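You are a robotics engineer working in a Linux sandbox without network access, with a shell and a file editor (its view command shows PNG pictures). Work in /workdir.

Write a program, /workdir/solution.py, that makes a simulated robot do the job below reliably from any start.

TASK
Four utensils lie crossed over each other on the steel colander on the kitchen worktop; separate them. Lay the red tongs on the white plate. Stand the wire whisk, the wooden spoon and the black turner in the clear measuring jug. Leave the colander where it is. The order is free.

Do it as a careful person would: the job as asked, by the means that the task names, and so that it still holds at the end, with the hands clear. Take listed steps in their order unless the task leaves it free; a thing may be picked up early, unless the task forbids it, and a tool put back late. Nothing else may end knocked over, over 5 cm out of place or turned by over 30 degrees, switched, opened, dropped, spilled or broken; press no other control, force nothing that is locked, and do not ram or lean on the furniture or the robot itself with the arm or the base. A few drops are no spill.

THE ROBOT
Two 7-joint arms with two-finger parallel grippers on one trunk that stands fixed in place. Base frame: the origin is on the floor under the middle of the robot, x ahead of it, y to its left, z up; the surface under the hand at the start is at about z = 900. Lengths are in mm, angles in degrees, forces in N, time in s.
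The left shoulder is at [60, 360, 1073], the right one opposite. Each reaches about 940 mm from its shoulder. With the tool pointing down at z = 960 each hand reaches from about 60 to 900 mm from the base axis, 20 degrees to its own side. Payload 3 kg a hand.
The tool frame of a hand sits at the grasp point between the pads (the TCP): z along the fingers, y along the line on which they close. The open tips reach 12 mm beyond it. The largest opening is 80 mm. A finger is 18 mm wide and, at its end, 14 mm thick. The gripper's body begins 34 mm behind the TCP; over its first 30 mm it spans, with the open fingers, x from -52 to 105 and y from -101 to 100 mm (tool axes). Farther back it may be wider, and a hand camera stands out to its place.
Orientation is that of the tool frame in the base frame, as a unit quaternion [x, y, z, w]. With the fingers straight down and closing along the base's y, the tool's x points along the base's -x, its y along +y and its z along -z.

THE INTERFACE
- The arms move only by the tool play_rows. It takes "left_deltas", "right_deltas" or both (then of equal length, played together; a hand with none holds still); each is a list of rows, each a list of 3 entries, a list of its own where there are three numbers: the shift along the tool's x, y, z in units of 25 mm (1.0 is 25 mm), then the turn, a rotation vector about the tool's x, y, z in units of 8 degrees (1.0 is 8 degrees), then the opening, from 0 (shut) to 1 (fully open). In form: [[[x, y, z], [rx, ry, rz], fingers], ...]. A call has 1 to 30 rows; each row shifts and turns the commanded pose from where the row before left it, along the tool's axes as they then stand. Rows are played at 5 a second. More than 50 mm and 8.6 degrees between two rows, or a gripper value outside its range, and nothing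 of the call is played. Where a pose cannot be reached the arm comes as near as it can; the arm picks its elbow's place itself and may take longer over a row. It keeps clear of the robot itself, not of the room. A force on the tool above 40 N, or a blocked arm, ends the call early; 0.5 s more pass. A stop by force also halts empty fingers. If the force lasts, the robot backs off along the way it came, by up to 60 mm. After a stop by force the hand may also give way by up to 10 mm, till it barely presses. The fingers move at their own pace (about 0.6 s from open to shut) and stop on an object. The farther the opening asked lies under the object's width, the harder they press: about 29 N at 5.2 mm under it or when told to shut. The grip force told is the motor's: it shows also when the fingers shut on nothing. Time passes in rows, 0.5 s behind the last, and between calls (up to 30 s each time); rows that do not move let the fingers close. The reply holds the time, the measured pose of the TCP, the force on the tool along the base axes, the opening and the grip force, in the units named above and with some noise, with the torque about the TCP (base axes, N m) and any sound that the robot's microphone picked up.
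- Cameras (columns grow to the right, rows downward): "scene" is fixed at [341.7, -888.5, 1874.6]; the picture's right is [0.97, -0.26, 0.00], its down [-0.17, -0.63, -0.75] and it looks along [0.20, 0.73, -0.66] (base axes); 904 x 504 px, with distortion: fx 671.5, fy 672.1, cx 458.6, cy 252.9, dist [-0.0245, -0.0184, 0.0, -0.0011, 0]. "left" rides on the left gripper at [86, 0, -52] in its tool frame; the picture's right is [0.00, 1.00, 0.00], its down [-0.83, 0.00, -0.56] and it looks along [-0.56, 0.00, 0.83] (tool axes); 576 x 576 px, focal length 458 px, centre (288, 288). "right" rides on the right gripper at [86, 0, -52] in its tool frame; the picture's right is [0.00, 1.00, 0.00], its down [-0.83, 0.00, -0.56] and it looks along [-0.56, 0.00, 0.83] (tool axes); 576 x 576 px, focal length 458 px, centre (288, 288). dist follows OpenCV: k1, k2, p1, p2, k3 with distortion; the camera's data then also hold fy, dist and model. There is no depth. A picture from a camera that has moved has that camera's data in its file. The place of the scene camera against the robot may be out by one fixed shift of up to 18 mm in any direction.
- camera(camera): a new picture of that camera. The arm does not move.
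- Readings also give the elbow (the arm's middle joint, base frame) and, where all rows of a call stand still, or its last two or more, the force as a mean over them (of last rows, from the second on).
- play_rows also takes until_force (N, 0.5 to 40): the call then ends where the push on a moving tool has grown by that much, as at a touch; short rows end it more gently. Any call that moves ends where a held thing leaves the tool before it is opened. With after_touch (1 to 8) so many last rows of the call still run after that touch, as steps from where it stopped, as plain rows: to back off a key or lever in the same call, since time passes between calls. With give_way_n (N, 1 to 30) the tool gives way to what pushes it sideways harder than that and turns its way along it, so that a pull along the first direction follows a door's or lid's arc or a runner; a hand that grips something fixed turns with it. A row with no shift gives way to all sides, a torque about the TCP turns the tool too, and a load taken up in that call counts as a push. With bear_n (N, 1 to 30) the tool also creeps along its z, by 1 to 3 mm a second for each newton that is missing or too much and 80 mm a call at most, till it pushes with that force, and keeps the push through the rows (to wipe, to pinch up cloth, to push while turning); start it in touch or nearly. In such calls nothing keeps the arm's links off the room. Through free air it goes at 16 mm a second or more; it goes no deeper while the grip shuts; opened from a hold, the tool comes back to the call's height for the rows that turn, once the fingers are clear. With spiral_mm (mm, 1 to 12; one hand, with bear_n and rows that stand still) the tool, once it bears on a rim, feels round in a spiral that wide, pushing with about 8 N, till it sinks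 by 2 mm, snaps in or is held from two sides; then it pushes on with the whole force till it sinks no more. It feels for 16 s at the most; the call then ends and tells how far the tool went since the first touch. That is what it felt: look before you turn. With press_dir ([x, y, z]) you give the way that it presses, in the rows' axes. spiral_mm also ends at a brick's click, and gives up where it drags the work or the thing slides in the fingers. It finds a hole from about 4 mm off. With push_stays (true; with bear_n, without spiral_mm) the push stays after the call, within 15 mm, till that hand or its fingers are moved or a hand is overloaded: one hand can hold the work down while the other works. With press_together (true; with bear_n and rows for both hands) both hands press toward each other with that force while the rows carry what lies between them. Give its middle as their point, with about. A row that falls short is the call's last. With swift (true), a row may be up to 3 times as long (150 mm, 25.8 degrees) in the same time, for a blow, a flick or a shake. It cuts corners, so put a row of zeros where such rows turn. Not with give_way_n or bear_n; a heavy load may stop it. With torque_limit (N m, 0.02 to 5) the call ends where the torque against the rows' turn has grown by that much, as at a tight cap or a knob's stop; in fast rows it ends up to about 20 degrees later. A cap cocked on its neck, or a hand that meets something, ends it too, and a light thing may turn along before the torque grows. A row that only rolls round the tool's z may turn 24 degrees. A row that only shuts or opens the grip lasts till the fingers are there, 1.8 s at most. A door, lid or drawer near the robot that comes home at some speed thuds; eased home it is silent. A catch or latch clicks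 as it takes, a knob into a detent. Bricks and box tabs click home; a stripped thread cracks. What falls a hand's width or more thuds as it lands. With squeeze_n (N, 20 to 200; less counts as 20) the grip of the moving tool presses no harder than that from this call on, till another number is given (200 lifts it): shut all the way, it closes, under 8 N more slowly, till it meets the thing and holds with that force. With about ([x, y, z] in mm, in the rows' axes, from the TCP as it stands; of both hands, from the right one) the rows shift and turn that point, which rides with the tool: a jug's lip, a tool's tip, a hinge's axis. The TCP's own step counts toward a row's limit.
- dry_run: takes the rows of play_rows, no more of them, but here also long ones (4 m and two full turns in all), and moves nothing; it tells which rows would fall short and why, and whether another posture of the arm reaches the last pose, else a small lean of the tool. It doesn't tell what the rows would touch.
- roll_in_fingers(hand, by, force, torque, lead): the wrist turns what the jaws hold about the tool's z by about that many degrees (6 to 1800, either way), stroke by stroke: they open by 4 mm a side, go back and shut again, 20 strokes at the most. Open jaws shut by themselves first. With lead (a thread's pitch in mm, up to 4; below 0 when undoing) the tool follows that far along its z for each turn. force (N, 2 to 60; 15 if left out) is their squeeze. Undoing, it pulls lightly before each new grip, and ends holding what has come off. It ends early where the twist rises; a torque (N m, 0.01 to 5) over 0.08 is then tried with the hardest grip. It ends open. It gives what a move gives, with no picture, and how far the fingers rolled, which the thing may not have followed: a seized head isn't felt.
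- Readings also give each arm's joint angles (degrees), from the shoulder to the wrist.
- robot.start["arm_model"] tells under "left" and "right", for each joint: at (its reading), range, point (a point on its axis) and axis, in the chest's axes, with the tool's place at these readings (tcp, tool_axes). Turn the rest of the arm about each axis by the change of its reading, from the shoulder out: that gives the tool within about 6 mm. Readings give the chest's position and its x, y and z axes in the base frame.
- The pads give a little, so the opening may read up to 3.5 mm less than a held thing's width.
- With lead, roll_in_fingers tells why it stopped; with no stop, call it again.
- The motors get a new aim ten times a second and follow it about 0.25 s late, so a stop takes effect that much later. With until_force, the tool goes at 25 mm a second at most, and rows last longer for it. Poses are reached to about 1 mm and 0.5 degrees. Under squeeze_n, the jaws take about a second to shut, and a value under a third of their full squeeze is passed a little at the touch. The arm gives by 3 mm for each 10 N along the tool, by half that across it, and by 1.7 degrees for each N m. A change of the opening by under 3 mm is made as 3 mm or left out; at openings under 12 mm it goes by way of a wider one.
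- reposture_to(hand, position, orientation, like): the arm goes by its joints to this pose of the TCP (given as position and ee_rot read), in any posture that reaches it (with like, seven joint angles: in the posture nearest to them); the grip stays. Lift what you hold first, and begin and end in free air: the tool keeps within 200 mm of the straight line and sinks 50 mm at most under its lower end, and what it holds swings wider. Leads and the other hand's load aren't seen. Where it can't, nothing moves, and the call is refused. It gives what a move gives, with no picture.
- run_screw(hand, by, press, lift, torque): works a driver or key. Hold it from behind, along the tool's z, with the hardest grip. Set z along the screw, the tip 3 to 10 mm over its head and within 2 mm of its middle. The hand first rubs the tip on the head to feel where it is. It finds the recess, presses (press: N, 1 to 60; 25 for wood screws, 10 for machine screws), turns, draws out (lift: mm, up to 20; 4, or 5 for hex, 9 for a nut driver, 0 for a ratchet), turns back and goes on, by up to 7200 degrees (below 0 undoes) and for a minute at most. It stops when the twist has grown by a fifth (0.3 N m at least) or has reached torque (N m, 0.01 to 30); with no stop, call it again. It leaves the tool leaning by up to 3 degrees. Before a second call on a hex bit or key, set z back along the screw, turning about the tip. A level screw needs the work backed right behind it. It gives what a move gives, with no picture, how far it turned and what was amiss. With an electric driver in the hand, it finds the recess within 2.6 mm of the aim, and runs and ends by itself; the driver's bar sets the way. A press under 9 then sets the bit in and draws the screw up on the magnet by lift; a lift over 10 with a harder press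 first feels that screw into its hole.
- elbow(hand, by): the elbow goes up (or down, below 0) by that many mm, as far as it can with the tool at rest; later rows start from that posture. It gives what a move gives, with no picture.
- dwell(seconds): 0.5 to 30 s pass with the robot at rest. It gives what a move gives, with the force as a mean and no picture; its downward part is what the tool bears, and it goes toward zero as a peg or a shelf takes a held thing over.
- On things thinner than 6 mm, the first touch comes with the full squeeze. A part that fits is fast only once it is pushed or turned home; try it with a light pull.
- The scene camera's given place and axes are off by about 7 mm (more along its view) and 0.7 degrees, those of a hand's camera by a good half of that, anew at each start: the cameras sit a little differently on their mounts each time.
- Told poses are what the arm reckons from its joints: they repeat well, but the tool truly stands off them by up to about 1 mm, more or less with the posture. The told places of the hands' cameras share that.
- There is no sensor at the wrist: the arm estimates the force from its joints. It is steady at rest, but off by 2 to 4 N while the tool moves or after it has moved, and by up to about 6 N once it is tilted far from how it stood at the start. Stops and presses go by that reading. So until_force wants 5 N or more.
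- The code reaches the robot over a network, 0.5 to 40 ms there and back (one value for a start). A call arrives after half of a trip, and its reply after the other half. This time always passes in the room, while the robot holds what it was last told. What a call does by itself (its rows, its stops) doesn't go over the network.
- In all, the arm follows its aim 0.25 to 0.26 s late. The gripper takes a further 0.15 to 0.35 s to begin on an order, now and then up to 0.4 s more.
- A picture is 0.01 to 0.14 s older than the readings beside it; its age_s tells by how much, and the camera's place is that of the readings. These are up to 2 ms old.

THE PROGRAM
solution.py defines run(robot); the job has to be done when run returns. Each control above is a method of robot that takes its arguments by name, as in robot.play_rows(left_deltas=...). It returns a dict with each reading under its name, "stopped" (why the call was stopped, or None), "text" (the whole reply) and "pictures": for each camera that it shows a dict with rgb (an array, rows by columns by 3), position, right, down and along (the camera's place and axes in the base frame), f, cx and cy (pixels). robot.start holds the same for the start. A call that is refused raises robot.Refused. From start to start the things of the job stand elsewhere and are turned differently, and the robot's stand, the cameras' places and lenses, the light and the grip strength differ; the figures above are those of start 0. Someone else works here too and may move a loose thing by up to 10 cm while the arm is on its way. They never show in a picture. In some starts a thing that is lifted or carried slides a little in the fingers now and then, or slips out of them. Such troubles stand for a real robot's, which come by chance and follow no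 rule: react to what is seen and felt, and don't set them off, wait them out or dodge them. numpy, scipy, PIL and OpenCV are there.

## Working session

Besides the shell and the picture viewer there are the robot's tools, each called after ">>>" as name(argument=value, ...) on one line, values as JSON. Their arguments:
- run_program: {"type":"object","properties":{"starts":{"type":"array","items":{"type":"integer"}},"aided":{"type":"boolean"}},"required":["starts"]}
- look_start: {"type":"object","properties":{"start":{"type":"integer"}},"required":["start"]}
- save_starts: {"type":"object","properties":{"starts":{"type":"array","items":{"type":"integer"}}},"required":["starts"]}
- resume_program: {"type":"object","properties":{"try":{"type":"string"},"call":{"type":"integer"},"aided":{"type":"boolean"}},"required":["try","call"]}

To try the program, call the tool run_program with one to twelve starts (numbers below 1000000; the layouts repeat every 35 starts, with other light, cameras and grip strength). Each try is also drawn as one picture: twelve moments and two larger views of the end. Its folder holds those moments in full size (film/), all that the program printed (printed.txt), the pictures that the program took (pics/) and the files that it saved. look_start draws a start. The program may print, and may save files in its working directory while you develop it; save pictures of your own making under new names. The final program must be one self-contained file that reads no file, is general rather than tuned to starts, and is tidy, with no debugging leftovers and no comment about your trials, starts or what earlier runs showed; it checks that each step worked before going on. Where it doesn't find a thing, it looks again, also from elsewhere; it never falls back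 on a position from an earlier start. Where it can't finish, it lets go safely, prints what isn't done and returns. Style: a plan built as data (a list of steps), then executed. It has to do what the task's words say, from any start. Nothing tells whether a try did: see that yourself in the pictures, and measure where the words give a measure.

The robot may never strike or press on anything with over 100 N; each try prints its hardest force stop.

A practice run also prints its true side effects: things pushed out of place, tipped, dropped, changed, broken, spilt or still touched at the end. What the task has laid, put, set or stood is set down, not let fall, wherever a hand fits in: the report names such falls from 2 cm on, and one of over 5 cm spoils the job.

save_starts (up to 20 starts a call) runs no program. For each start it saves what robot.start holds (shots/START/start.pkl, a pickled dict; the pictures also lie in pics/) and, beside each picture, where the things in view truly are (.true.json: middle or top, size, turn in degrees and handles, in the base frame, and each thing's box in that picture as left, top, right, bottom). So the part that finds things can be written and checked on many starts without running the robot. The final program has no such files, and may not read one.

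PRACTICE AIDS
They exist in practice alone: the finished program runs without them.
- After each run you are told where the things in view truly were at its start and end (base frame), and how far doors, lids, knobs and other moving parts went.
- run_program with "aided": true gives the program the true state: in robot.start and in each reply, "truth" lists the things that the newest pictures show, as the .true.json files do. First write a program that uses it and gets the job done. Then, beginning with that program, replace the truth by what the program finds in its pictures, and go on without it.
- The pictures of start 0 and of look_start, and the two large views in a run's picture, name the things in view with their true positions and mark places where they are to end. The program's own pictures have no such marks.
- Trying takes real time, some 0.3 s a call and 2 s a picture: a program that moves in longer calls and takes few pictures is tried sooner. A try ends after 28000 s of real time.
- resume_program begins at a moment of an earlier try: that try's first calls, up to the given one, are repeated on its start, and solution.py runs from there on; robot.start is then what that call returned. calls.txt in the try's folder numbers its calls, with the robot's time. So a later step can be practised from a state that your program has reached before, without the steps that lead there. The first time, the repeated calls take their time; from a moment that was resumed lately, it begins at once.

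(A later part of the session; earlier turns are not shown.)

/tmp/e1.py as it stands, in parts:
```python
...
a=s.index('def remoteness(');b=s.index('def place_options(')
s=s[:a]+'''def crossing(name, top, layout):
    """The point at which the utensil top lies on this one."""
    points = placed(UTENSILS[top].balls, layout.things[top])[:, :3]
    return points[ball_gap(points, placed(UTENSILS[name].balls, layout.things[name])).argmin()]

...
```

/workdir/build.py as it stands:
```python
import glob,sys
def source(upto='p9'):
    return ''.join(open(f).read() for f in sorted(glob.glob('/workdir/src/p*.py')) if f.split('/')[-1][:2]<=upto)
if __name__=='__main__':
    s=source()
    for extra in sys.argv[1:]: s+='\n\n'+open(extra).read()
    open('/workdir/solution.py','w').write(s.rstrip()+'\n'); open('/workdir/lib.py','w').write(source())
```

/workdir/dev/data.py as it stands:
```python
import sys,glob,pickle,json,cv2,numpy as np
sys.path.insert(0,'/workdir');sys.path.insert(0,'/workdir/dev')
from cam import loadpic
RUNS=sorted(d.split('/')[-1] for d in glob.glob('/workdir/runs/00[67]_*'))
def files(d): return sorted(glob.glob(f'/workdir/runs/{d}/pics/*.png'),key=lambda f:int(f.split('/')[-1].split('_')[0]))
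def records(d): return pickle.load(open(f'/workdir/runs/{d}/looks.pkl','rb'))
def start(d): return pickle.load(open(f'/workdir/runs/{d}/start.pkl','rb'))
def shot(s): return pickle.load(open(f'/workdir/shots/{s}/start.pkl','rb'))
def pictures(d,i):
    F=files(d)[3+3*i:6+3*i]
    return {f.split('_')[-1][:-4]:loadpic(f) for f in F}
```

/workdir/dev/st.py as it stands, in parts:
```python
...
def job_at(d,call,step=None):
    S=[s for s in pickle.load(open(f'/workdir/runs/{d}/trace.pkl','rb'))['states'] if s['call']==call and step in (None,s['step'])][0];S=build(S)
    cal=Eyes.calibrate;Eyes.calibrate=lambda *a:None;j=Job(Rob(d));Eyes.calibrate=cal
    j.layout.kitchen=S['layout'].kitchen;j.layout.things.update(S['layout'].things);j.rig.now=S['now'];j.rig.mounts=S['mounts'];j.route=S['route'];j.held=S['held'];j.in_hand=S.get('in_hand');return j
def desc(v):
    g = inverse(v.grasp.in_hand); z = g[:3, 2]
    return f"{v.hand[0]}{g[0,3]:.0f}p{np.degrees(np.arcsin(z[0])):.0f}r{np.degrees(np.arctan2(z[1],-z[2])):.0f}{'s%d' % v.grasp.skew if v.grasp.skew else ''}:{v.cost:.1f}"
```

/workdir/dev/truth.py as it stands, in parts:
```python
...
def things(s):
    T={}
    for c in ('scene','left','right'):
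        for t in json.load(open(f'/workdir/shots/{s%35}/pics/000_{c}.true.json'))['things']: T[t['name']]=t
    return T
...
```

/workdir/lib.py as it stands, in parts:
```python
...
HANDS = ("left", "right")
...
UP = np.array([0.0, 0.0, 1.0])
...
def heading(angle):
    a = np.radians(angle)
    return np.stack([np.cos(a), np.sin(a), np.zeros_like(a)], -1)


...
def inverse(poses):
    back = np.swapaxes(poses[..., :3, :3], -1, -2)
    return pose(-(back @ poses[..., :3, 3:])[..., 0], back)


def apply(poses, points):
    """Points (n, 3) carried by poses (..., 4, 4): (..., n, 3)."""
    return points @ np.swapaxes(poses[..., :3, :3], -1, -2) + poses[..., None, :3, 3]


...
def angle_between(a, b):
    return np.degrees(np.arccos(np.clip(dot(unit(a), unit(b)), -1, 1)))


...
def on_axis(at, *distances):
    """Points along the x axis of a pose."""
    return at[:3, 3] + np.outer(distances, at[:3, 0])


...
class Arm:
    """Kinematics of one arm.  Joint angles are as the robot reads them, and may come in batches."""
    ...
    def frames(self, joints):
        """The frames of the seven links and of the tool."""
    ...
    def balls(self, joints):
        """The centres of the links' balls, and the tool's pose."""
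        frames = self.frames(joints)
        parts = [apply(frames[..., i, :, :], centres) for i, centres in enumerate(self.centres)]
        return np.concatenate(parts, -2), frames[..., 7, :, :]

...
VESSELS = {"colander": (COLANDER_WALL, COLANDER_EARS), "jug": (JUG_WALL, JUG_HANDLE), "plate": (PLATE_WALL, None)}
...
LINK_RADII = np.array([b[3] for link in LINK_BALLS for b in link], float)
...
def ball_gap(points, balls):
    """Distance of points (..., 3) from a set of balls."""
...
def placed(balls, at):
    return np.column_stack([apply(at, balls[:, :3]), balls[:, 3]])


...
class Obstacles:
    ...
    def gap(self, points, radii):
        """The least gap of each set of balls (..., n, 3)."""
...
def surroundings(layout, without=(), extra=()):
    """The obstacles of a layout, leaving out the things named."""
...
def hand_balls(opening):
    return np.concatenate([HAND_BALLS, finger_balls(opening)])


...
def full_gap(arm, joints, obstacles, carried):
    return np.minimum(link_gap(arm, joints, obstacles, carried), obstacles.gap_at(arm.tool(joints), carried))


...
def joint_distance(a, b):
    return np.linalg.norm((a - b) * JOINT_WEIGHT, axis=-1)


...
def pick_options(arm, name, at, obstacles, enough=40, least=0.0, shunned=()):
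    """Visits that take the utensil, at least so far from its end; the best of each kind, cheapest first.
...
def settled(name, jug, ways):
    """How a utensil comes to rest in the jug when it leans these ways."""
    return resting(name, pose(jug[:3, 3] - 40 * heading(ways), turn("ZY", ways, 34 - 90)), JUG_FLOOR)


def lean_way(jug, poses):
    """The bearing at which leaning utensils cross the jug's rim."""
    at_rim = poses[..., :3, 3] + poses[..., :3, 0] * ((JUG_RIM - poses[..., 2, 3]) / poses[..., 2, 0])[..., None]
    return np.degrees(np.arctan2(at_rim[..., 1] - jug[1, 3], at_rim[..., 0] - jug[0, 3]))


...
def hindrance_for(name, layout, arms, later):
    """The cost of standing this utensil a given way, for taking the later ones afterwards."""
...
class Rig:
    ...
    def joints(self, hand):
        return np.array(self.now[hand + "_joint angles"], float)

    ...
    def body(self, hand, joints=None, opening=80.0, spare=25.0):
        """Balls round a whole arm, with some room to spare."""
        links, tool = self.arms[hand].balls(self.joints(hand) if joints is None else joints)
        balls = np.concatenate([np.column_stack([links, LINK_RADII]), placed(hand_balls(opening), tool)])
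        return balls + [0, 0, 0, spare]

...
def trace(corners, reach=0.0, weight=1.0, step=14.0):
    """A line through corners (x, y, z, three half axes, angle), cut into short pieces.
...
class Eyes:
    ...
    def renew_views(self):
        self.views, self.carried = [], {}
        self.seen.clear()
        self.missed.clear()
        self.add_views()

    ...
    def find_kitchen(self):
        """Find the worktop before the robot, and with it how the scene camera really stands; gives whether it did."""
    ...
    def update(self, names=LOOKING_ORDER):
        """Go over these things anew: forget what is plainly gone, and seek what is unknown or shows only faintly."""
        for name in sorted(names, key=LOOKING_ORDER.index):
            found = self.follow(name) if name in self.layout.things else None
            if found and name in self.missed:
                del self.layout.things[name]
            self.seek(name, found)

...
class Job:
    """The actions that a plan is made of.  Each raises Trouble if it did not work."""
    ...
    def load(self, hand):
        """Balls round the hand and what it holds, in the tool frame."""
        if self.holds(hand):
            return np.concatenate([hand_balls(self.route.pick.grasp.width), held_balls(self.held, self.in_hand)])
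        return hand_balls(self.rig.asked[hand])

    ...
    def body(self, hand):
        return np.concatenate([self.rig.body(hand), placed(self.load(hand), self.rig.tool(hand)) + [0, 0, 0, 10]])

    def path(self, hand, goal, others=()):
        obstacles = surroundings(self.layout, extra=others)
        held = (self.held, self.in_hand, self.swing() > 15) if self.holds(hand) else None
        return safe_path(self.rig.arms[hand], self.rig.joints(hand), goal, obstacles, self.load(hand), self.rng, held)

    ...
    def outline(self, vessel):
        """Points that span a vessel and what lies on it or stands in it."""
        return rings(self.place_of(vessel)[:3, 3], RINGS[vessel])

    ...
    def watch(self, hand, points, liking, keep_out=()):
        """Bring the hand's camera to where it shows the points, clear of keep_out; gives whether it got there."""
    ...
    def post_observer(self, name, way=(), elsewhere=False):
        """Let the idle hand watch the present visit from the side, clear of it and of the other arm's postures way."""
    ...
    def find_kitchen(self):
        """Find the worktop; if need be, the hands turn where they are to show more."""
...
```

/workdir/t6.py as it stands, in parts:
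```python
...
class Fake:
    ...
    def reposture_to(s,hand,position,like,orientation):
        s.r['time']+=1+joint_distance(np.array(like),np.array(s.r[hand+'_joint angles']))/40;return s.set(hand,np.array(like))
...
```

```bash
cd /workdir && export OMP_NUM_THREADS=1 OPENBLAS_NUM_THREADS=1 && cat > dev/x4.py <<'E'
import sys;sys.path.insert(0,'/workdir/dev')
from st import *
for d,c in (('022_start1002',197),('022_start1002',225),('022_start92',229)):
    j=job_at(d,c,'choose_route');L=j.layout
    print(d,c,'turner',on_axis(L.things['turner'],0,327).ravel(),'jug',L.things['jug'][:3,3],[ (n,round(float(lean_way(L.things['jug'],L.things[n])))) for n in ('whisk','spoon')])
    for wo in (('turner',),('turner','whisk'),('turner','spoon'),('turner','whisk','spoon'),('turner','whisk','spoon','jug')):
        print('  ',wo,[desc(v) for h in HANDS for v in pick_options(j.rig.arms[h],'turner',L.things['turner'],surroundings(L,wo))[:4]])
E
python3 dev/x4.py; python3 dev/lg.py 022_start1002 55 138 xx | grep -v inhand; python3 dev/lg.py 022_start57 165 400 xx | grep "route\|TROU\|CHAN"; cat src/p1_arm.py
```

```text
022_start1002 197 turner [ 929.7  154.4 1034.2  917.7 -172.4 1037.5] jug [ 603.3 -135.6    0. ] [('whisk', 91), ('spoon', -51)]
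   ('turner',) []
   ('turner', 'whisk') ['l138p40r30s-28:7.7', 'r201p-40r20s28:5.7', 'r193p-40r30s28:5.8', 'r192p-10r40:6.1', 'r173p-40r30s28:6.4']
   ('turner', 'spoon') []
   ('turner', 'whisk', 'spoon') ['l138p40r30s-28:7.7', 'r201p-40r20s28:5.7', 'r193p-40r30s28:5.8', 'r192p-10r40:6.1', 'r173p-40r30s28:6.4']
   ('turner', 'whisk', 'spoon', 'jug') ['l138p40r30s-28:7.7', 'r201p-40r20s28:5.7', 'r193p-40r30s28:5.8', 'r192p-10r40:6.1', 'r173p-40r30s28:6.4']
022_start1002 225 turner [ 928.2  153.3 1033.7  920.6 -173.6 1034.6] jug [ 601.4 -139.5    0. ] [('whisk', 88), ('spoon', -48)]
   ('turner',) []
   ('turner', 'whisk') ['l139p40r30s-28:7.8', 'r203p-40r20s28:5.5', 'r193p-40r20s28:5.9', 'r173p-40r30s28:6.2', 'r182p-10r40:6.8']
   ('turner', 'spoon') []
   ('turner', 'whisk', 'spoon') ['l139p40r30s-28:7.8', 'r201p-40r20s28:5.4', 'r193p-40r20s28:5.9', 'r173p-40r30s28:6.2', 'r182p-10r40:6.8']
   ('turner', 'whisk', 'spoon', 'jug') ['l139p40r30s-28:7.8', 'r201p-40r20s28:5.4', 'r193p-40r20s28:5.9', 'r173p-40r30s28:6.2', 'r182p-10r40:6.8']
022_start92 229 turner [ 928.1  154.9 1030.5  917.5 -171.9 1036.7] jug [ 603.7 -138.9    0. ] [('whisk', -179), ('spoon', -20)]
   ('turner',) ['l139p40r30s-28:7.4', 'l148p40r30s-28:7.8']
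   ('turner', 'whisk') ['l139p40r30s-28:7.4', 'l148p40r30s-28:7.8', 'r181p-40r30s28:6.0', 'r173p-40r30s28:6.3', 'r192p-10r40:6.5', 'r201p-40r20s28:6.7']
   ('turner', 'spoon') ['l139p40r30s-28:7.4', 'l148p40r30s-28:7.8']
   ('turner', 'whisk', 'spoon') ['l139p40r30s-28:7.4', 'l148p40r30s-28:7.8', 'r201p-40r20s28:5.5', 'r181p-40r30s28:6.0', 'r173p-40r30s28:6.3', 'r192p-10r40:6.4']
   ('turner', 'whisk', 'spoon', 'jug') ['l139p40r30s-28:7.4', 'l148p40r30s-28:7.8', 'r201p-40r20s28:5.5', 'r181p-40r30s28:6.0', 'r173p-40r30s28:6.3', 'r192p-10r40:6.4']
#59 t110 choose_route whisk
 route l251p-30r20:2.7 jug 1.8 cpu 11 [ -7. -28. 160.]
#59 t110 approach whisk
#68 t133 grip whisk
#71 t141 lift whisk
 width 47 of 58
#102 t184 put whisk
#102 t184 choose_place whisk
 route l251p-30r20:2.7 jug 2.4 cpu 5 [ -7. 28. 160.]
#138 t253 inspect whisk
 CHANGE the whisk was laid down for a new grasp
#183 t365 choose_route spoon
 route r201p10r10:0.8 jug 2.3 cpu 9 [ -0. -28. 160.]
#242 t491 choose_route turner
 route r203p-40r30s28:6.2 jug 2.4 cpu 7 [ 16. 16. 160.]
 route r203p-40r30s28:6.2 jug 2.3 cpu 3 [ 16. 16. 160.]
#302 t624 choose_route whisk
 route r251p-20r-10:2.4 jug 3.1 cpu 3 [-18. 18. 160.]
 route r251p-20r-10:2.4 jug 3.7 cpu 1 [-13. 22. 160.]

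# ---------------------------------------------------------------------------------- the arms

UPPER_ARM, FOREARM, ELBOW_OFFSET, WRIST_OFFSET, TOOL_LENGTH = 316.0, 384.0, 82.5, 88.0, 207.0
LINKS = [(0, 0, 0), (0, 0, -1), (0, UPPER_ARM, 1), (ELBOW_OFFSET, 0, 1),      # offset, length, sine of the twist
         (-ELBOW_OFFSET, FOREARM, -1), (0, 0, 1), (WRIST_OFFSET, 0, 1)]
FLANGE = pose((0, 0, TOOL_LENGTH), turn("z", 180))
JOINT_SENSE = {"left": np.array([-1, 1, -1, -1, -1, -1, -1]), "right": np.array([1, 1, 1, -1, 1, -1, 1])}
JOINT_ZERO = np.array([0, 0, 0, 0, 0, 180, 0])

# Balls that cover each link of the right arm, in that link's frame.  The left arm is its mirror image.
LINK_BALLS = [
    beads((0, 0, -290), (0, 0, -120), 75, 3) + [(0, -70, 0, 62)],
    [(0, 0, 0, 66), (0, 0, 70, 62), (0, -110, 0, 62), (0, -180, 0, 62)],
    [(0, 0, -80, 62), (40, 25, -35, 60), (82, 55, 0, 58)],
    [(0, 0, 0, 60), (0, 0, 55, 58), (-45, 45, 25, 60), (-82, 95, 0, 62)],
    [(0, 0, -230, 62), (0, 25, -185, 58), (0, 60, -145, 42), (0, 82, -105, 36), (0, 88, -60, 38),
     (0, 78, 0, 54), (0, 35, 0, 54)],
    [(0, 0, 5, 54), (45, 5, 0, 54), (88, 38, 0, 52), (88, -15, 0, 52)],
    [(0, 0, 80, 50)] + beads((0, -55, 82), (0, 55, 82), 34, 2),
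]
# The gripper's body, the block on its back and the camera on its stalk, in the tool frame.
HAND_BALLS = np.array(
    beads((0, -86, -52), (0, 86, -52), 20, 11) + beads((0, -76, -80), (0, 76, -80), 33, 6)
    + beads((-40, 0, -66), (-40, 0, -92), 20, 2) + [(90, 0, -56, 25)] + beads((68, 0, -70), (42, 0, -88), 13, 3))


def finger_balls(opening):
    side = [(x, y, 9, 3) for x in (-6.5, 6.5) for y in (2.5, 11.5)]
    side += [(x, y, z, r) for x in (-3, 3) for y, z, r in ((7, 4, 8), (8, -6, 9), (12, -18, 11), (15, -29, 12))]
    return np.array([(x, s * (opening / 2 + y), z, r) for s in (-1, 1) for x, y, z, r in side])


class Arm:
    """Kinematics of one arm.  Joint angles are as the robot reads them, and may come in batches."""

    def __init__(self, hand, start):
        model = start["arm_model"][hand]
        self.hand = hand
        self.sense = JOINT_SENSE[hand]
        self.shoulder = np.add(start["chest position"], model["point"][0])
        self.low, self.high = np.array(model["range"], float).T
        side = -1 if hand == "left" else 1
        self.centres = [np.array(link)[:, :3] * ((1, 1, side) if i % 2 else (1, side, 1))
                        for i, link in enumerate(LINK_BALLS)]

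    def frames(self, joints):
        """The frames of the seven links and of the tool."""
        q = np.radians(np.asarray(joints, float) * self.sense + JOINT_ZERO)
        cos, sin = np.cos(q), np.sin(q)
        out = np.empty(q.shape[:-1] + (8, 4, 4))
        last = pose(self.shoulder)
        for i, (offset, length, twist) in enumerate(LINKS):
            step = np.zeros(q.shape[:-1] + (4, 4))
            across, along = (2, 1) if twist else (1, 2)
            step[..., 0, 0], step[..., 0, 1], step[..., 0, 3], step[..., 3, 3] = cos[..., i], -sin[..., i], offset, 1
            step[..., across, 0], step[..., across, 1] = (twist or 1) * sin[..., i], (twist or 1) * cos[..., i]
            step[..., along, 2], step[..., along, 3] = -twist or 1, (-twist or 1) * length
            last = out[..., i, :, :] = last @ step
        out[..., 7, :, :] = last @ FLANGE
        return out

    def tool(self, joints):
        return self.frames(joints)[..., 7, :, :]

    def balls(self, joints):
        """The centres of the links' balls, and the tool's pose."""
        frames = self.frames(joints)
        parts = [apply(frames[..., i, :, :], centres) for i, centres in enumerate(self.centres)]
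        return np.concatenate(parts, -2), frames[..., 7, :, :]

    def slack(self, joints):
        """How far the nearest joint is from its stop."""
        return np.minimum(joints - self.low, self.high - joints).min(-1)

    def postures(self, tools, step=6.0, slack=7.0):
        """Postures that reach the tool poses, swept over the last joint: (index of the pose, joints)."""
        index, last = grid(np.arange(len(tools)), np.arange(self.low[6] + slack, self.high[6] - slack, step))
        flange = (tools @ inverse(FLANGE))[index]
        q7 = np.radians(last * self.sense[6])[:, None]
        x6, y6 = np.cos(q7) * flange[:, :3, 0] - np.sin(q7) * flange[:, :3, 1], -flange[:, :3, 2]
        reach = flange[:, :3, 3] - WRIST_OFFSET * x6 - self.shoulder
        l1, l2 = np.hypot(UPPER_ARM, ELBOW_OFFSET), np.hypot(FOREARM, ELBOW_OFFSET)
        stretched = np.arctan2(ELBOW_OFFSET, UPPER_ARM) + np.arctan2(ELBOW_OFFSET, FOREARM)
        found = []
        with np.errstate(invalid="ignore"):
            q4 = -stretched - np.arccos((dot(reach, reach) - l1 ** 2 - l2 ** 2) / (2 * l1 * l2))
            s4, c4 = np.sin(q4)[:, None], np.cos(q4)[:, None]
            side = UPPER_ARM * s4 + ELBOW_OFFSET * (c4 - 1)
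            ahead = UPPER_ARM * c4 - ELBOW_OFFSET * s4 + FOREARM
            rx, ry = dot(reach, x6), dot(reach, y6)
            for wrist in (1, -1):
                q6 = np.arctan2(rx, ry) + wrist * np.arccos(ahead[:, 0] / np.hypot(rx, ry))
                s6, c6 = np.sin(q6)[:, None], np.cos(q6)[:, None]
                y4, x5 = s6 * x6 + c6 * y6, c6 * x6 - s6 * y6
                x4 = (reach - ahead * y4) / side
                z4 = np.cross(x4, y4)
                q5 = np.arctan2(-dot(x5, z4), dot(x5, x4))
                x3, z3 = c4 * x4 - s4 * y4, s4 * x4 + c4 * y4
                for k in (1, -1):
                    q = np.stack([np.arctan2(k * z3[:, 1], k * z3[:, 0]), k * np.arccos(z3[:, 2]),
                                  np.arctan2(-k * z4[:, 2], -k * x3[:, 2]), q4, q5, q6, q7[:, 0]], -1)
                    q = ((np.degrees(q) - JOINT_ZERO) * self.sense - self.low) % 360 + self.low
                    good = (self.slack(q) >= slack) & (q[:, 3] > np.degrees(stretched) + slack)
                    found.append((index[good], q[good]))
        return np.concatenate([f[0] for f in found]), np.concatenate([f[1] for f in found])

    def follow(self, joints, tools):
        """The posture that the least joint motion gives for nearby tool poses, and whether it gets there."""
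        q = np.array(joints, float)
        for _ in range(10):
            frames = self.frames(q)
            tool = frames[..., 7, :, :]
            twist = np.cross(tool[..., :3, :3], tools[..., :3, :3], axis=-2).sum(-1) / 2
            error = np.concatenate([(tools[..., :3, 3] - tool[..., :3, 3]) / 300, twist], -1)
            if np.abs(error).max(initial=0) < 3e-4:
                break
            axes = frames[..., :7, :3, 2] * self.sense[:, None]
            lever = (tool[..., None, :3, 3] - frames[..., :7, :3, 3]) / 300
            jac = np.concatenate([np.cross(axes, lever), axes], -1)
            gram = np.swapaxes(jac, -1, -2) @ jac + 1e-3 * np.eye(6)
            change = np.degrees(jac @ np.linalg.solve(gram, error[..., None]))[..., 0]
            change /= np.maximum(np.abs(change).max(-1, keepdims=True) / 12, 1)
            q = np.clip(q + change, self.low + 1, self.high - 1)
        return q, np.abs(error).max(-1) < 4e-3
```

```bash
cd /workdir && export OMP_NUM_THREADS=1 OPENBLAS_NUM_THREADS=1 && cat > dev/x4.py <<'E'
import sys;sys.path.insert(0,'/workdir/dev')
from st import *
j=job_at('022_start1002',102,'choose_place');L=j.layout;arms=j.rig.arms
ways=np.arange(0,360,20.)
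print('ways',ways)
for later in (['spoon'],['turner'],['spoon','turner']): print(later,hindrance_for('whisk',L,arms,later)(ways))
j=job_at('022_start1002',225,'choose_route');L=j.layout
T=dict(L.things)
for n in ('whisk','spoon'):
  for w in np.arange(0,360,30.):
    L.things={k:v for k,v in T.items() if k not in('whisk','spoon')};L.things[n]=settled(n,T['jug'],w)
    P=[v for h in HANDS for v in pick_options(arms[h],'turner',T['turner'],surroundings(L,('turner',)))[:3]]
    print(n,w,[desc(v) for v in P],flush=True)
v=pick_options(arms['right'],'turner',T['turner'],surroundings(L,('turner','whisk','spoon')))[0]
print(arms['right'].frames(v.entry)[:,:3,3], v.entry)
E
python3 dev/x4.py
```

```text
ways [  0.  20.  40.  60.  80. 100. 120. 140. 160. 180. 200. 220. 240. 260. 280. 300. 320. 340.]
['spoon'] [0.4 0.7 1.5 0.4 0.3 0.8 1.5 2.6 3.8 3.2 2.1 1.2 0.6 0.2 0.  0.  0.  0.1]
['turner'] [0.  0.  0.  0.1 0.3 0.8 1.5 2.5 3.6 3.1 2.1 1.2 0.6 0.2 0.  0.  0.  0. ]
['spoon', 'turner'] [12.3 12.4  9.3  2.3  0.6  1.   2.7  5.7  8.3  9.9  9.3  4.2  0.6  0.2  0.   0.   2.6  8.1]
whisk 0.0 ['l139p40r30s-28:7.8']
whisk 30.0 ['l139p40r30s-28:8.2']
whisk 60.0 []
whisk 90.0 ['r203p-40r20s28:6.1', 'r194p-40r20s28:7.6']
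whisk 120.0 ['l139p40r30s-28:9.1', 'r203p-40r20s28:5.9', 'r194p-40r20s28:7.7']
whisk 150.0 ['l139p40r30s-28:7.8', 'r204p-40r20s28:7.4', 'r173p-20r40:10.3']
whisk 180.0 ['l139p40r30s-28:7.8']
whisk 210.0 ['l139p40r30s-28:7.8']
whisk 240.0 ['l139p40r30s-28:7.8', 'r183p-40r30s28:6.1', 'r173p-40r30s28:6.3', 'r203p-40r20s28:6.3']
whisk 270.0 ['l139p40r30s-28:7.8', 'r201p-40r20s28:5.4', 'r193p-40r20s28:5.9', 'r173p-40r30s28:6.2']
whisk 300.0 ['l139p40r30s-28:7.8', 'r201p-40r20s28:5.5', 'r193p-40r20s28:5.9', 'r173p-40r30s28:6.2']
whisk 330.0 ['l139p40r30s-28:7.8', 'r173p-40r30s28:6.5', 'r183p-40r30s28:6.6', 'r182p-10r40:7.5']
spoon 0.0 ['l139p40r30s-28:7.8']
spoon 30.0 ['l139p40r30s-28:8.1']
spoon 60.0 []
spoon 90.0 ['r203p-40r20s28:5.8', 'r194p-40r20s28:7.2']
spoon 120.0 ['l139p40r30s-28:9.1', 'r201p-40r20s28:5.5', 'r194p-40r20s28:6.8', 'r173p-20r40:9.3']
spoon 150.0 ['l139p40r30s-28:7.8', 'r203p-40r20s28:6.2', 'r193p-40r30s28:8.3', 'r182p-10r40:8.5']
spoon 180.0 ['l139p40r30s-28:7.8', 'r174p-20r40:10.6']
spoon 210.0 ['l139p40r30s-28:7.8', 'r184p-40r30s28:8.1', 'r204p-40r30s28:9.6']
spoon 240.0 ['l139p40r30s-28:7.8', 'r203p-40r20s28:5.8', 'r183p-40r30s28:6.1', 'r173p-40r30s28:6.2']
spoon 270.0 ['l139p40r30s-28:7.8', 'r201p-40r20s28:5.4', 'r193p-40r20s28:5.9', 'r173p-40r30s28:6.2']
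spoon 300.0 ['l139p40r30s-28:7.8', 'r201p-40r20s28:5.4', 'r193p-40r20s28:5.9', 'r173p-40r30s28:6.2']
spoon 330.0 ['l139p40r30s-28:7.8', 'r173p-40r30s28:6.2', 'r183p-40r30s28:6.2', 'r182p-10r40:7.2']
[[  59.9 -360.  1072.9]
 [  59.9 -360.  1072.9]
 [ 266.3 -225.3 1270.7]
 [ 324.6 -229.3 1212.5]
 [ 702.9 -130.4 1174.7]
 [ 702.9 -130.4 1174.7]
 [ 774.6 -158.  1217.5]
 [ 894.4  -69.1 1073.9]] [ 33.1  51.3 -25.4  59.6  54.2  34.9 100.2]
```

```bash
cd /workdir && export OMP_NUM_THREADS=1 OPENBLAS_NUM_THREADS=1 && sed -n 98,114p runs/022_start92/calls.txt | tr '\n' '|'; echo; cat > dev/x4.py <<'E'
import sys;sys.path.insert(0,'/workdir/dev')
from st import *
j=job_at('022_start92',110,'choose_place');L=j.layout;arms=j.rig.arms
print(j.rig.now['text'][:900])
q=j.rig.joints('right');a=arms['right']
print(a.frames(q)[:,:3,3])
links,tool=a.balls(q)
O=surroundings(L)
print('links',np.array([O.gap(links[i][None,None],LINK_RADII[i])[0] for i in range(len(links))]))
B=placed(hand_balls(80),tool);print('hand',O.gap(B[None,:,:3],B[:,3]))
other=j.rig.body('left',spare=0);me=j.rig.body('right',spare=0)
print('other',(ball_gap(me[:,:3],other)-me[:,3]).min(), 'slack',q-a.low,a.high-q)
print('kitchen frame',apply(inverse(L.kitchen),a.frames(q)[:,:3,3]))
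E
python3 dev/x4.py; grep -h "STOPPED.*blocked" runs/0{1,2}*/log.txt | wc -l; grep -l "blocked" runs/0{1,2}*/printed.txt
```

```text
98 200.7 s reposture_to|99 202.6 s reposture_to|100 205.1 s reposture_to|101 206.9 s reposture_to|102 207.9 s reposture_to|103 207.9 s camera|104 208.0 s camera|105 208.0 s camera|106 211.1 s reposture_to|107 213.5 s reposture_to|108 215.4 s reposture_to|109 217.7 s reposture_to|110 218.4 s play_rows|111 225.3 s reposture_to|112 227.1 s reposture_to|113 228.5 s reposture_to|114 230.4 s reposture_to|
time: 218.4
left_position: [548.2, -229.4, 1299.9]
left_ee_rot: [0.488, 0.828, 0.112, 0.251]
left_force: [-2.4, -0.9, -0.8]
left_moment: [0.2, -0.04, -0.06]
left_grip_width: 45.2
left_finger_force: 28.5
left_joint angles: [55.1, 35.7, 2.2, 41.8, -25.5, 81.6, -5.2]
left_elbow: [201.1, 152.0, 1282.1]
right_position: [684.7, -288.8, 1210.5]
right_ee_rot: [0.894, -0.091, -0.13, -0.418]
right_force: [1.9, -0.3, -1.9]
right_moment: [-0.1, 0.41, 0.0]
right_grip_width: 80.0
right_finger_force: 0.0
right_joint angles: [-49.3, 29.2, 55.6, 80.8, 27.6, 89.6, -166.3]
right_elbow: [238.9, -463.9, 1325.9]
left joints allow a turn about the tool's z of: [200.0, -130.0]
the right wrist leant on something, up to 16 N
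chest position: [-0.6, -0.2, 1073.1]
chest axes: [[1.0, 0.0, 0.0004], [0.0, 1.0, 0.0002], [-0.0004, -0.0002, 1.0]]
stops so far: 1
[[  59.8 -360.  1073.1]
 [  59.8 -360.  1073.1]
 [ 160.3 -476.9 1348.9]
 [ 238.5 -463.3 1326.2]
 [ 630.4 -456.1 1350. ]
 [ 630.4 -456.1 1350. ]
 [ 717.3 -447.5 1338.8]
 [ 684.9 -287.9 1211. ]]
links [-51.9  33.1  60.   60.   60.   60.   60.   60.   60.   60.   60.   60.   60.   60.   60.   60.   60.   60.   60.   60.   13.4  28.6  50.7  26.  -19.   13.   55.7  60.
  30.5]
hand [43.7]
other 105.88348192486973 slack [114.7 128.2 219.6  74.8 191.6 122.6  42.7] [213.3  69.8 108.4  93.2 136.4  89.4 285.3]
kitchen frame [[-1019.6  -644.1  1073.1]
 [-1019.6  -644.1  1073.1]
 [ -918.8  -760.7  1348.9]
 [ -840.6  -746.9  1326.2]
 [ -448.7  -738.6  1350. ]
 [ -448.7  -738.6  1350. ]
 [ -361.9  -729.8  1338.8]
 [ -394.7  -570.2  1211. ]]
2
runs/012_start12/printed.txt
runs/022_start92/printed.txt
```

```bash
cd /workdir && export OMP_NUM_THREADS=1 OPENBLAS_NUM_THREADS=1 && cat > dev/x4.py <<'E'
import sys;sys.path.insert(0,'/workdir/dev')
from st import *
j=job_at('022_start92',110,'choose_place');L=j.layout;arms=j.rig.arms
blocked=j.rig.joints('right')
E=pickle.load(open('runs/022_start92/trace.pkl','rb'))['events'][19]
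j.rig.now=E['now'];j.visit=j.route.place
a=arms['right'];O=surroundings(L)
print('start',j.rig.joints('right'),'blocked',blocked)
def swing(hand,corners,stride):
    print('swing',hand,stride)
    for p,q in zip(corners,corners[1:]):
        for x in np.linspace(p,q,int(joint_distance(p,q)/stride)+2)[1:]: print('  ',x,full_gap(a,x[None],O,hand_balls(80)),a.tool(x)[:3,3])
j.rig.swing=swing;j.rig.fingers=lambda *a:None
for s in range(3):
    j.rng=np.random.default_rng(s);j.post_observer('whisk',[j.rig.joints('left')],elsewhere=True)
E
python3 dev/x4.py; grep -B3 -A1 "STOPPED.*blocked" runs/012_start12/log.txt | cut -c1-200
```

```text
start [-119.1   53.8  111.3  116.4   22.6   85.6   34.2] blocked [ -49.3   29.2   55.6   80.8   27.6   89.6 -166.3]
swing right 35.0
   [-104.8   60.1  109.   107.    14.5   87.   -24.1] [52.5] [ 523.8 -432.4 1292.1]
   [-90.5  66.5 106.6  97.5   6.4  88.3 -82.4] [43.] [ 570.8 -416.6 1288.6]
   [ -76.2   72.8  104.3   88.1   -1.7   89.7 -140.7] [30.9] [ 625.8 -385.1 1261.2]
   [ -61.9   79.1  102.    78.6   -9.7   91.  -199. ] [44.3] [ 680.1 -331.1 1208.8]
swing right 35.0
   [-104.8   60.1  109.   107.    14.5   87.   -24.1] [52.5] [ 523.8 -432.4 1292.1]
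   [-90.5  66.5 106.6  97.5   6.4  88.3 -82.4] [43.] [ 570.8 -416.6 1288.6]
   [ -76.2   72.8  104.3   88.1   -1.7   89.7 -140.7] [30.9] [ 625.8 -385.1 1261.2]
   [ -61.9   79.1  102.    78.6   -9.7   91.  -199. ] [44.3] [ 680.1 -331.1 1208.8]
swing right 35.0
   [-104.8   60.1  109.   107.    14.5   87.   -24.1] [52.5] [ 523.8 -432.4 1292.1]
   [-90.5  66.5 106.6  97.5   6.4  88.3 -82.4] [43.] [ 570.8 -416.6 1288.6]
   [ -76.2   72.8  104.3   88.1   -1.7   89.7 -140.7] [30.9] [ 625.8 -385.1 1261.2]
   [ -61.9   79.1  102.    78.6   -9.7   91.  -199. ] [44.3] [ 680.1 -331.1 1208.8]
  #296 t614 play_rows moved whisk [575.0, -78.0, 1038.0] -> [587.0, -79.0, 1039.0] z [900.0, 1179.0] yaw -46.0 tcp [ 849.  -20. 1024.] [ 564. -276. 1465.]
  #296 t614 play_rows moved jug [576.0, -60.0, 972.0] -> [580.0, -64.0, 974.0] z [898.0, 1050.0] yaw -104.0 tcp [ 849.  -20. 1024.] [ 564. -276. 1465.]
  #296 t614 play_rows moved turner [603.0, -94.0, 1037.0] -> [614.0, -96.0, 1038.0] z [902.0, 1173.0] yaw -55.0 tcp [ 849.  -20. 1024.] [ 564. -276. 1465.]
  #297 STOPPED stopped in row 1 (left hand): the arm was blocked (forearm on something outside); the commanded pose is now the measured one
  #297 t615 play_rows moved whisk [587.0, -79.0, 1039.0] -> [590.0, -78.0, 1040.0] z [901.0, 1180.0] yaw -44.0 tcp [ 853.  -20. 1027.] [ 566. -277. 1465.]
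```

```bash
cd /workdir && python3 build.py >/dev/null && cat lib.py > /tmp/t.py && cat >> /tmp/t.py <<'E'

def run(robot):
    import pickle
    np.set_printoptions(precision=1, suppress=True, linewidth=170)
    a = Arm("right", pickle.load(open('/workdir/runs/022_start92/start.pkl','rb')) if 'arm_model' not in robot.start else robot.start)
    print(robot.start['right_joint angles'])
    q0, q1 = np.array(robot.start['right_joint angles']), np.array([-61.9, 79.1, 102., 78.6, -9.7, 91., -199.])
    for q in np.linspace(q0, q1, 5)[1:3]:
        t = a.tool(q)
        r = robot.reposture_to(hand='right', position=t[:3, 3].tolist(), like=q.tolist(), orientation=Rotation.from_matrix(t[:3, :3]).as_quat().tolist())
        print(q, r['right_joint angles'], r['time'], r['stopped'], r['right_elbow'], a.frames(q)[3, :3, 3])
    print(r['text'][-400:])
E
cp /tmp/t.py solution.py
```

```text
(no output)
```

>>> resume_program(try="022_start92", call=102, aided=true)

```text
start 92: the program ran to its end; ended at 213 s after 2 calls; force stops 0; side effects: whisk is still touched; picture: runs/023_start92/film.png
truly, at the start (base frame, mm): tongs middle [891.0, 16.0, 1048.0], turned 180.0 degrees; dinner plate middle [630.0, 145.0, 912.0], turned -90.0 degrees; whisk middle [888.0, -98.0, 1044.0], turned -169.0 degrees; measuring jug middle [595.0, -150.0, 972.0], turned -122.0 degrees; wooden spoon middle [837.0, -9.0, 1032.0], turned -90.0 degrees; turner middle [926.0, -10.0, 1032.0], turned -91.0 degrees; colander middle [886.0, -9.0, 962.0], turned -90.0 degrees; microwave timer dial middle [744.0, -189.0, 1500.0], turned to 0.0 degrees (shut 0.0, open 300.0); microwave power dial middle [744.0, -189.0, 1590.0], turned to 180.0 degrees (shut 0.0, open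 180.0); fridge door middle [463.0, 635.0, 1317.0], turned to 0.0 degrees (shut 0.0, open 82.0); microwave door middle [772.0, 36.0, 1542.0], turned to 0.0 degrees (shut 0.0, open 100.0)
truly, at the end (base frame, mm): tongs middle [648.0, 145.0, 939.0], turned -50.0 degrees; dinner plate middle [630.0, 145.0, 912.0], turned -90.0 degrees; whisk middle [584.0, -201.0, 1186.0], turned -153.0 degrees; measuring jug middle [595.0, -150.0, 972.0], turned -122.0 degrees; wooden spoon middle [836.0, -9.0, 1032.0], turned -90.0 degrees; turner middle [924.0, -10.0, 1032.0], turned -91.0 degrees; colander middle [886.0, -9.0, 962.0], turned -90.0 degrees; microwave timer dial middle [744.0, -189.0, 1500.0], turned to 0.0 degrees (shut 0.0, open 300.0); microwave power dial middle [744.0, -189.0, 1590.0], turned to 180.0 degrees (shut 0.0, open 180.0); microwave door middle [772.0, 36.0, 1542.0], turned to 0.0 degrees (shut 0.0, open 100.0)
truly, parts that move: microwave timer dial turns from 0 (shut) to 300 (open) degrees: 0 at the start, 0 to 0 on the way, 0 at the end; microwave power dial turns from 0 (shut) to 180 (open) degrees: 180 at the start, 180 to 180 on the way, 180 at the end; fridge door turns from 0 (shut) to 82 (open) degrees: 0 at the start, 0 to 0 on the way, 0 at the end; microwave door turns from 0 (shut) to 100 (open) degrees: 0 at the start, 0 to 0 on the way, 0 at the end; front left hob knob turns from 0 (shut) to 240 (open) degrees: 0 at the start, 0 to 0 on the way, 0 at the end; top kitchen drawer slides from 0 (shut) to 410 (open) mm: 0 at the start, 0 to 0 on the way, 0 at the end; back left hob knob turns from 0 (shut) to 240 (open) degrees: 0 at the start, 0 to 0 on the way, 0 at the end; middle kitchen drawer slides from 0 (shut) to 410 (open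) mm: 0 at the start, 0 to 0 on the way, 0 at the end
[-119.1, 53.8, 111.3, 116.4, 22.6, 85.6, 34.2]
[-104.8   60.1  109.   107.    14.5   86.9  -24.1] [-110.1, 45.5, 104.8, 105.9, 27.2, 91.9, -34.3] 210.2 None [62.1, -584.9, 1310.1] [  68.6 -631.8 1253.8]
[-90.5  66.4 106.7  97.5   6.5  88.3 -82.4] [-95.6, 30.8, 86.5, 95.1, 38.5, 100.3, -106.2] 212.6 None [125.9, -533.1, 1342.1] [ 136.4 -640.8 1221. ]
osition: [570.9, -416.5, 1288.7]
right_ee_rot: [0.637, -0.507, -0.415, -0.406]
right_force: [0.6, 0.2, -1.6]
right_moment: [-0.13, 0.08, 0.2]
right_grip_width: 80.0
right_finger_force: 0.1
right_joint angles: [-95.6, 30.8, 86.5, 95.1, 38.5, 100.3, -106.2]
right_elbow: [125.9, -533.1, 1342.1]
chest position: [-0.1, -0.0, 1073.1]
chest axes: [[1.0, 0.0, -0.0001], [0.0, 1.0, 0.0], [0.0001, 0.0, 1.0]]
```

```bash
cd /workdir && cat > dev/x4.py <<'E'
import sys,glob;sys.path.insert(0,'/workdir/dev')
from st import *
rows=[]
for f in sorted(glob.glob('runs/0[12]*/trace.pkl')):
    for s in pickle.load(open(f,'rb'))['states']:
        if s['step']=='grip':
            p=s['route']['pick'];q=np.array(s['now'][p['hand']+'_joint angles']);rows.append((joint_distance(q,p['entry']),f[5:-10],p['hand'],p['entry'],q-p['entry']))
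d=np.array([r[0] for r in rows]);print(len(d),np.percentile(d,[10,50,75,90,95,99]))
for r in sorted(rows,key=lambda r:-r[0])[:14]: print('%.0f'%r[0],*r[1:])
E
python3 dev/x4.py
```

```text
150 [0.5 2.1 4.2 5.2 5.4 6.9]
13 022_start57 right [ 57.2   4.7 -48.6 134.3  23.1  27.7  -8.1] [-10.1  -0.8  10.    0.3  -2.   -0.7   1.5]
7 016_start60 right [  59.2   62.   -71.3   67.5   53.    55.7 -164.1] [-1.9 -3.8  6.   0.2 -6.9 -2.4  2.1]
6 014_start20 right [  52.9   58.   -64.    52.6   38.1   82.1 -173.6] [-1.4 -2.7  5.8  0.7 -5.7 -1.7  1.7]
6 020_start68 right [  61.4   52.7  -63.8   68.8   62.6   67.  -163.4] [-2.1 -3.   5.4  0.3 -4.9 -2.3  1.3]
6 022_start69 right [ 38.9  58.  -75.6  90.5  52.6  79.2 -69.5] [-1.  -3.9  3.8  0.7 -4.5 -2.8  1.7]
6 016_start61 right [  58.3   45.2  -59.3   73.3   40.8   70.7 -177.9] [-1.9 -2.6  4.6  0.6 -4.6 -1.8  1.8]
5 020_start73 right [ 25.1  54.3 -46.1  43.5  52.9 111.8   1.9] [-1.9 -1.4  5.5  0.2 -4.2 -1.4  0.7]
5 016_start56 left [  66.8   32.5  -54.4   97.4   20.1   33.  -164.7] [-2.8 -2.2  3.9  0.5 -4.5 -1.2  2.5]
5 020_start72 right [ 45.2  57.8 -68.7  64.6  62.9  70.  -95.4] [-1.3 -2.6  4.6  0.3 -4.7 -2.2  1.1]
5 020_start109 right [  60.5   56.8  -65.2   68.8   36.8   54.1 -175.1] [-1.4 -2.7  4.3  0.5 -5.1 -1.6  2.2]
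5 020_start84 right [ 64.3  35.3 -56.7  91.2   5.8  40.2 -81.1] [-2.8 -2.   4.  -0.3 -4.6  0.4  2.7]
5 022_start69 right [  26.1   38.3  -16.4   70.4    9.1   45.1 -174.8] [-3.2 -0.4  4.6 -0.2 -4.  -0.2  1.8]
5 016_start66 right [ 58.3  34.  -53.3  82.   40.1  74.3 -89.5] [-2.8 -1.9  4.5  0.2 -3.  -1.4  1.2]
5 016_start74 right [  62.9   59.6  -66.9   67.7   56.7   52.5 -168.7] [-1.2 -2.8  4.3  0.6 -4.7 -2.2  0.9]
```

```bash
cd /workdir && cat dev/truth.py | head -40; cat lib.py > /tmp/t.py && cat >> /tmp/t.py <<'E'

def run(robot):
    import pickle
    np.set_printoptions(precision=1, suppress=True, linewidth=170)
    job = Job(robot); job.eyes.renew_views(); job.find_kitchen(); job.eyes.update(VESSELS)
    rows = []; rig = job.rig; rng = np.random.default_rng(1)
    inner = robot.reposture_to
    class R:
        Refused = robot.Refused; start = robot.start
        def __getattr__(s, n): return getattr(robot, n)
        def reposture_to(s, **k):
            q0 = rig.joints(k['hand']); r = inner(**k)
            rows.append((k['hand'], q0, np.array(k['like']), np.array(r[k['hand'] + '_joint angles']), r['stopped'])); return r
    rig.robot = R()
    for k in range(70):
        hand = 'right' if k % 3 else 'left'
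        way = heading(rng.uniform(0, 360)) - UP
        try: job.watch(hand, job.outline(rng.choice(['jug', 'colander'])), lambda s: (angle_between(s, way) / 12) ** 2)
        except Trouble as t: print(k, t)
    pickle.dump(rows, open('rows.pkl', 'wb')); print(len(rows))
E
cp /tmp/t.py solution.py
```

```text
import json,pickle,numpy as np
NAMES={'tongs':'tongs','whisk':'whisk','wooden spoon':'spoon','turner':'turner'}
def things(s):
    T={}
    for c in ('scene','left','right'):
        for t in json.load(open(f'/workdir/shots/{s%35}/pics/000_{c}.true.json'))['things']: T[t['name']]=t
    return T
OFF={1:(150,-100),13:(150,-100),28:(100,-100),31:(100,-100),32:(100,-50)}
def true_kitchen(s,pose,turn):
    T=things(s);s%=35
    if s==18: 
        R=turn('z',45);return pose(np.array([591,642,0])+R@[1030-722,382-136,0],R)
    if s in OFF: return pose((1030+OFF[s][0],382+OFF[s][1],0))
    for n,r in {'microwave door':(722,136),'hood light switch':(725,-280),'microwave power dial':(694,-89),'microwave timer dial':(694,-89)}.items():
        if n in T: return pose((1030+T[n]['centre'][0]-r[0],382+T[n]['centre'][1]-r[1],0))
def true_utensil(t,pose,turn):
    n=NAMES[t['name']];c=np.array(t['centre']);h=np.array(t['handles'][0])
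    if n=='tongs':
        R=turn('ZY',t['yaw'],1.5);return pose(h-R[:,0]*129,R)
    x=c-h+[0,0,{'whisk':0,'spoon':-1,'turner':1}[n]];x/=np.linalg.norm(x)
    if n=='whisk' and abs(x[2])<0.5: x=turn('ZY',t['yaw'],-np.degrees(np.arcsin(x[2])))[:,0]
    y=np.cross([0,0,1],x);y/=np.linalg.norm(y);R=np.column_stack([x,y,np.cross(x,y)])
    return pose(h-x*{'whisk':65,'spoon':90,'turner':58}[n],R)
def fill(L,T,pose,turn):
    if 'colander' in T: L.things['colander']=pose(T['colander']['centre'][:2]+[0],turn('z',T['colander']['yaw']))
    if 'measuring jug' in T:
        R=turn('z',T['measuring jug']['yaw']);L.things['jug']=pose(np.array(T['measuring jug']['centre'][:2]+[0])-15*R[:,0],R)
    if 'dinner plate' in T: L.things['plate']=pose(T['dinner plate']['centre'][:2]+[0])
    for k,n in NAMES.items():
        if k in T: L.things[n]=true_utensil(T[k],pose,turn)
    return L
```

>>> run_program(starts=[92], aided=true)

```text
start 92: the program ran to its end; ended at 460 s after 255 calls; force stops 0; side effects: none; picture: runs/024_start92/film.png
truly, at the start (base frame, mm): tongs middle [891.0, 16.0, 1048.0], turned 180.0 degrees; dinner plate middle [630.0, 145.0, 912.0], turned -90.0 degrees; whisk middle [888.0, -98.0, 1044.0], turned -169.0 degrees; measuring jug middle [595.0, -150.0, 972.0], turned -122.0 degrees; wooden spoon middle [837.0, -9.0, 1032.0], turned -90.0 degrees; turner middle [926.0, -10.0, 1032.0], turned -91.0 degrees; colander middle [886.0, -9.0, 962.0], turned -90.0 degrees; microwave timer dial middle [744.0, -189.0, 1500.0], turned to 0.0 degrees (shut 0.0, open 300.0); microwave power dial middle [744.0, -189.0, 1590.0], turned to 180.0 degrees (shut 0.0, open 180.0); fridge door middle [463.0, 635.0, 1317.0], turned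 to 0.0 degrees (shut 0.0, open 82.0); microwave door middle [772.0, 36.0, 1542.0], turned to 0.0 degrees (shut 0.0, open 100.0)
truly, at the end (base frame, mm): tongs middle [891.0, 16.0, 1048.0], turned 180.0 degrees; dinner plate middle [630.0, 145.0, 912.0], turned -90.0 degrees; whisk middle [888.0, -98.0, 1044.0], turned -169.0 degrees; measuring jug middle [595.0, -150.0, 972.0], turned -122.0 degrees; wooden spoon middle [837.0, -9.0, 1032.0], turned -90.0 degrees; turner middle [926.0, -10.0, 1032.0], turned -91.0 degrees; colander middle [886.0, -9.0, 962.0], turned -90.0 degrees; microwave door middle [772.0, 36.0, 1542.0], turned to 0.0 degrees (shut 0.0, open 100.0); microwave timer dial middle [744.0, -189.0, 1500.0], turned to 0.0 degrees (shut 0.0, open 300.0); top kitchen drawer middle [695.0, -15.0, 774.0], slid to 0.0 (shut 0.0, open 410.0); microwave power dial middle [744.0, -189.0, 1590.0], turned to 180.0 degrees (shut 0.0, open 180.0)
truly, parts that move: microwave timer dial turns from 0 (shut) to 300 (open) degrees: 0 at the start, 0 to 0 on the way, 0 at the end; microwave power dial turns from 0 (shut) to 180 (open) degrees: 180 at the start, 180 to 180 on the way, 180 at the end; fridge door turns from 0 (shut) to 82 (open) degrees: 0 at the start, 0 to 0 on the way, 0 at the end; microwave door turns from 0 (shut) to 100 (open) degrees: 0 at the start, 0 to 0 on the way, 0 at the end; top kitchen drawer slides from 0 (shut) to 410 (open) mm: 0 at the start, 0 to 0 on the way, 0 at the end; front left hob knob turns from 0 (shut) to 240 (open) degrees: 0 at the start, 0 to 0 on the way, 0 at the end; back left hob knob turns from 0 (shut) to 240 (open) degrees: 0 at the start, 0 to 0 on the way, 0 at the end; oven function knob turns from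 0 (shut) to 120 (open) degrees: 0 at the start, 0 to 0 on the way, 0 at the end
250
```

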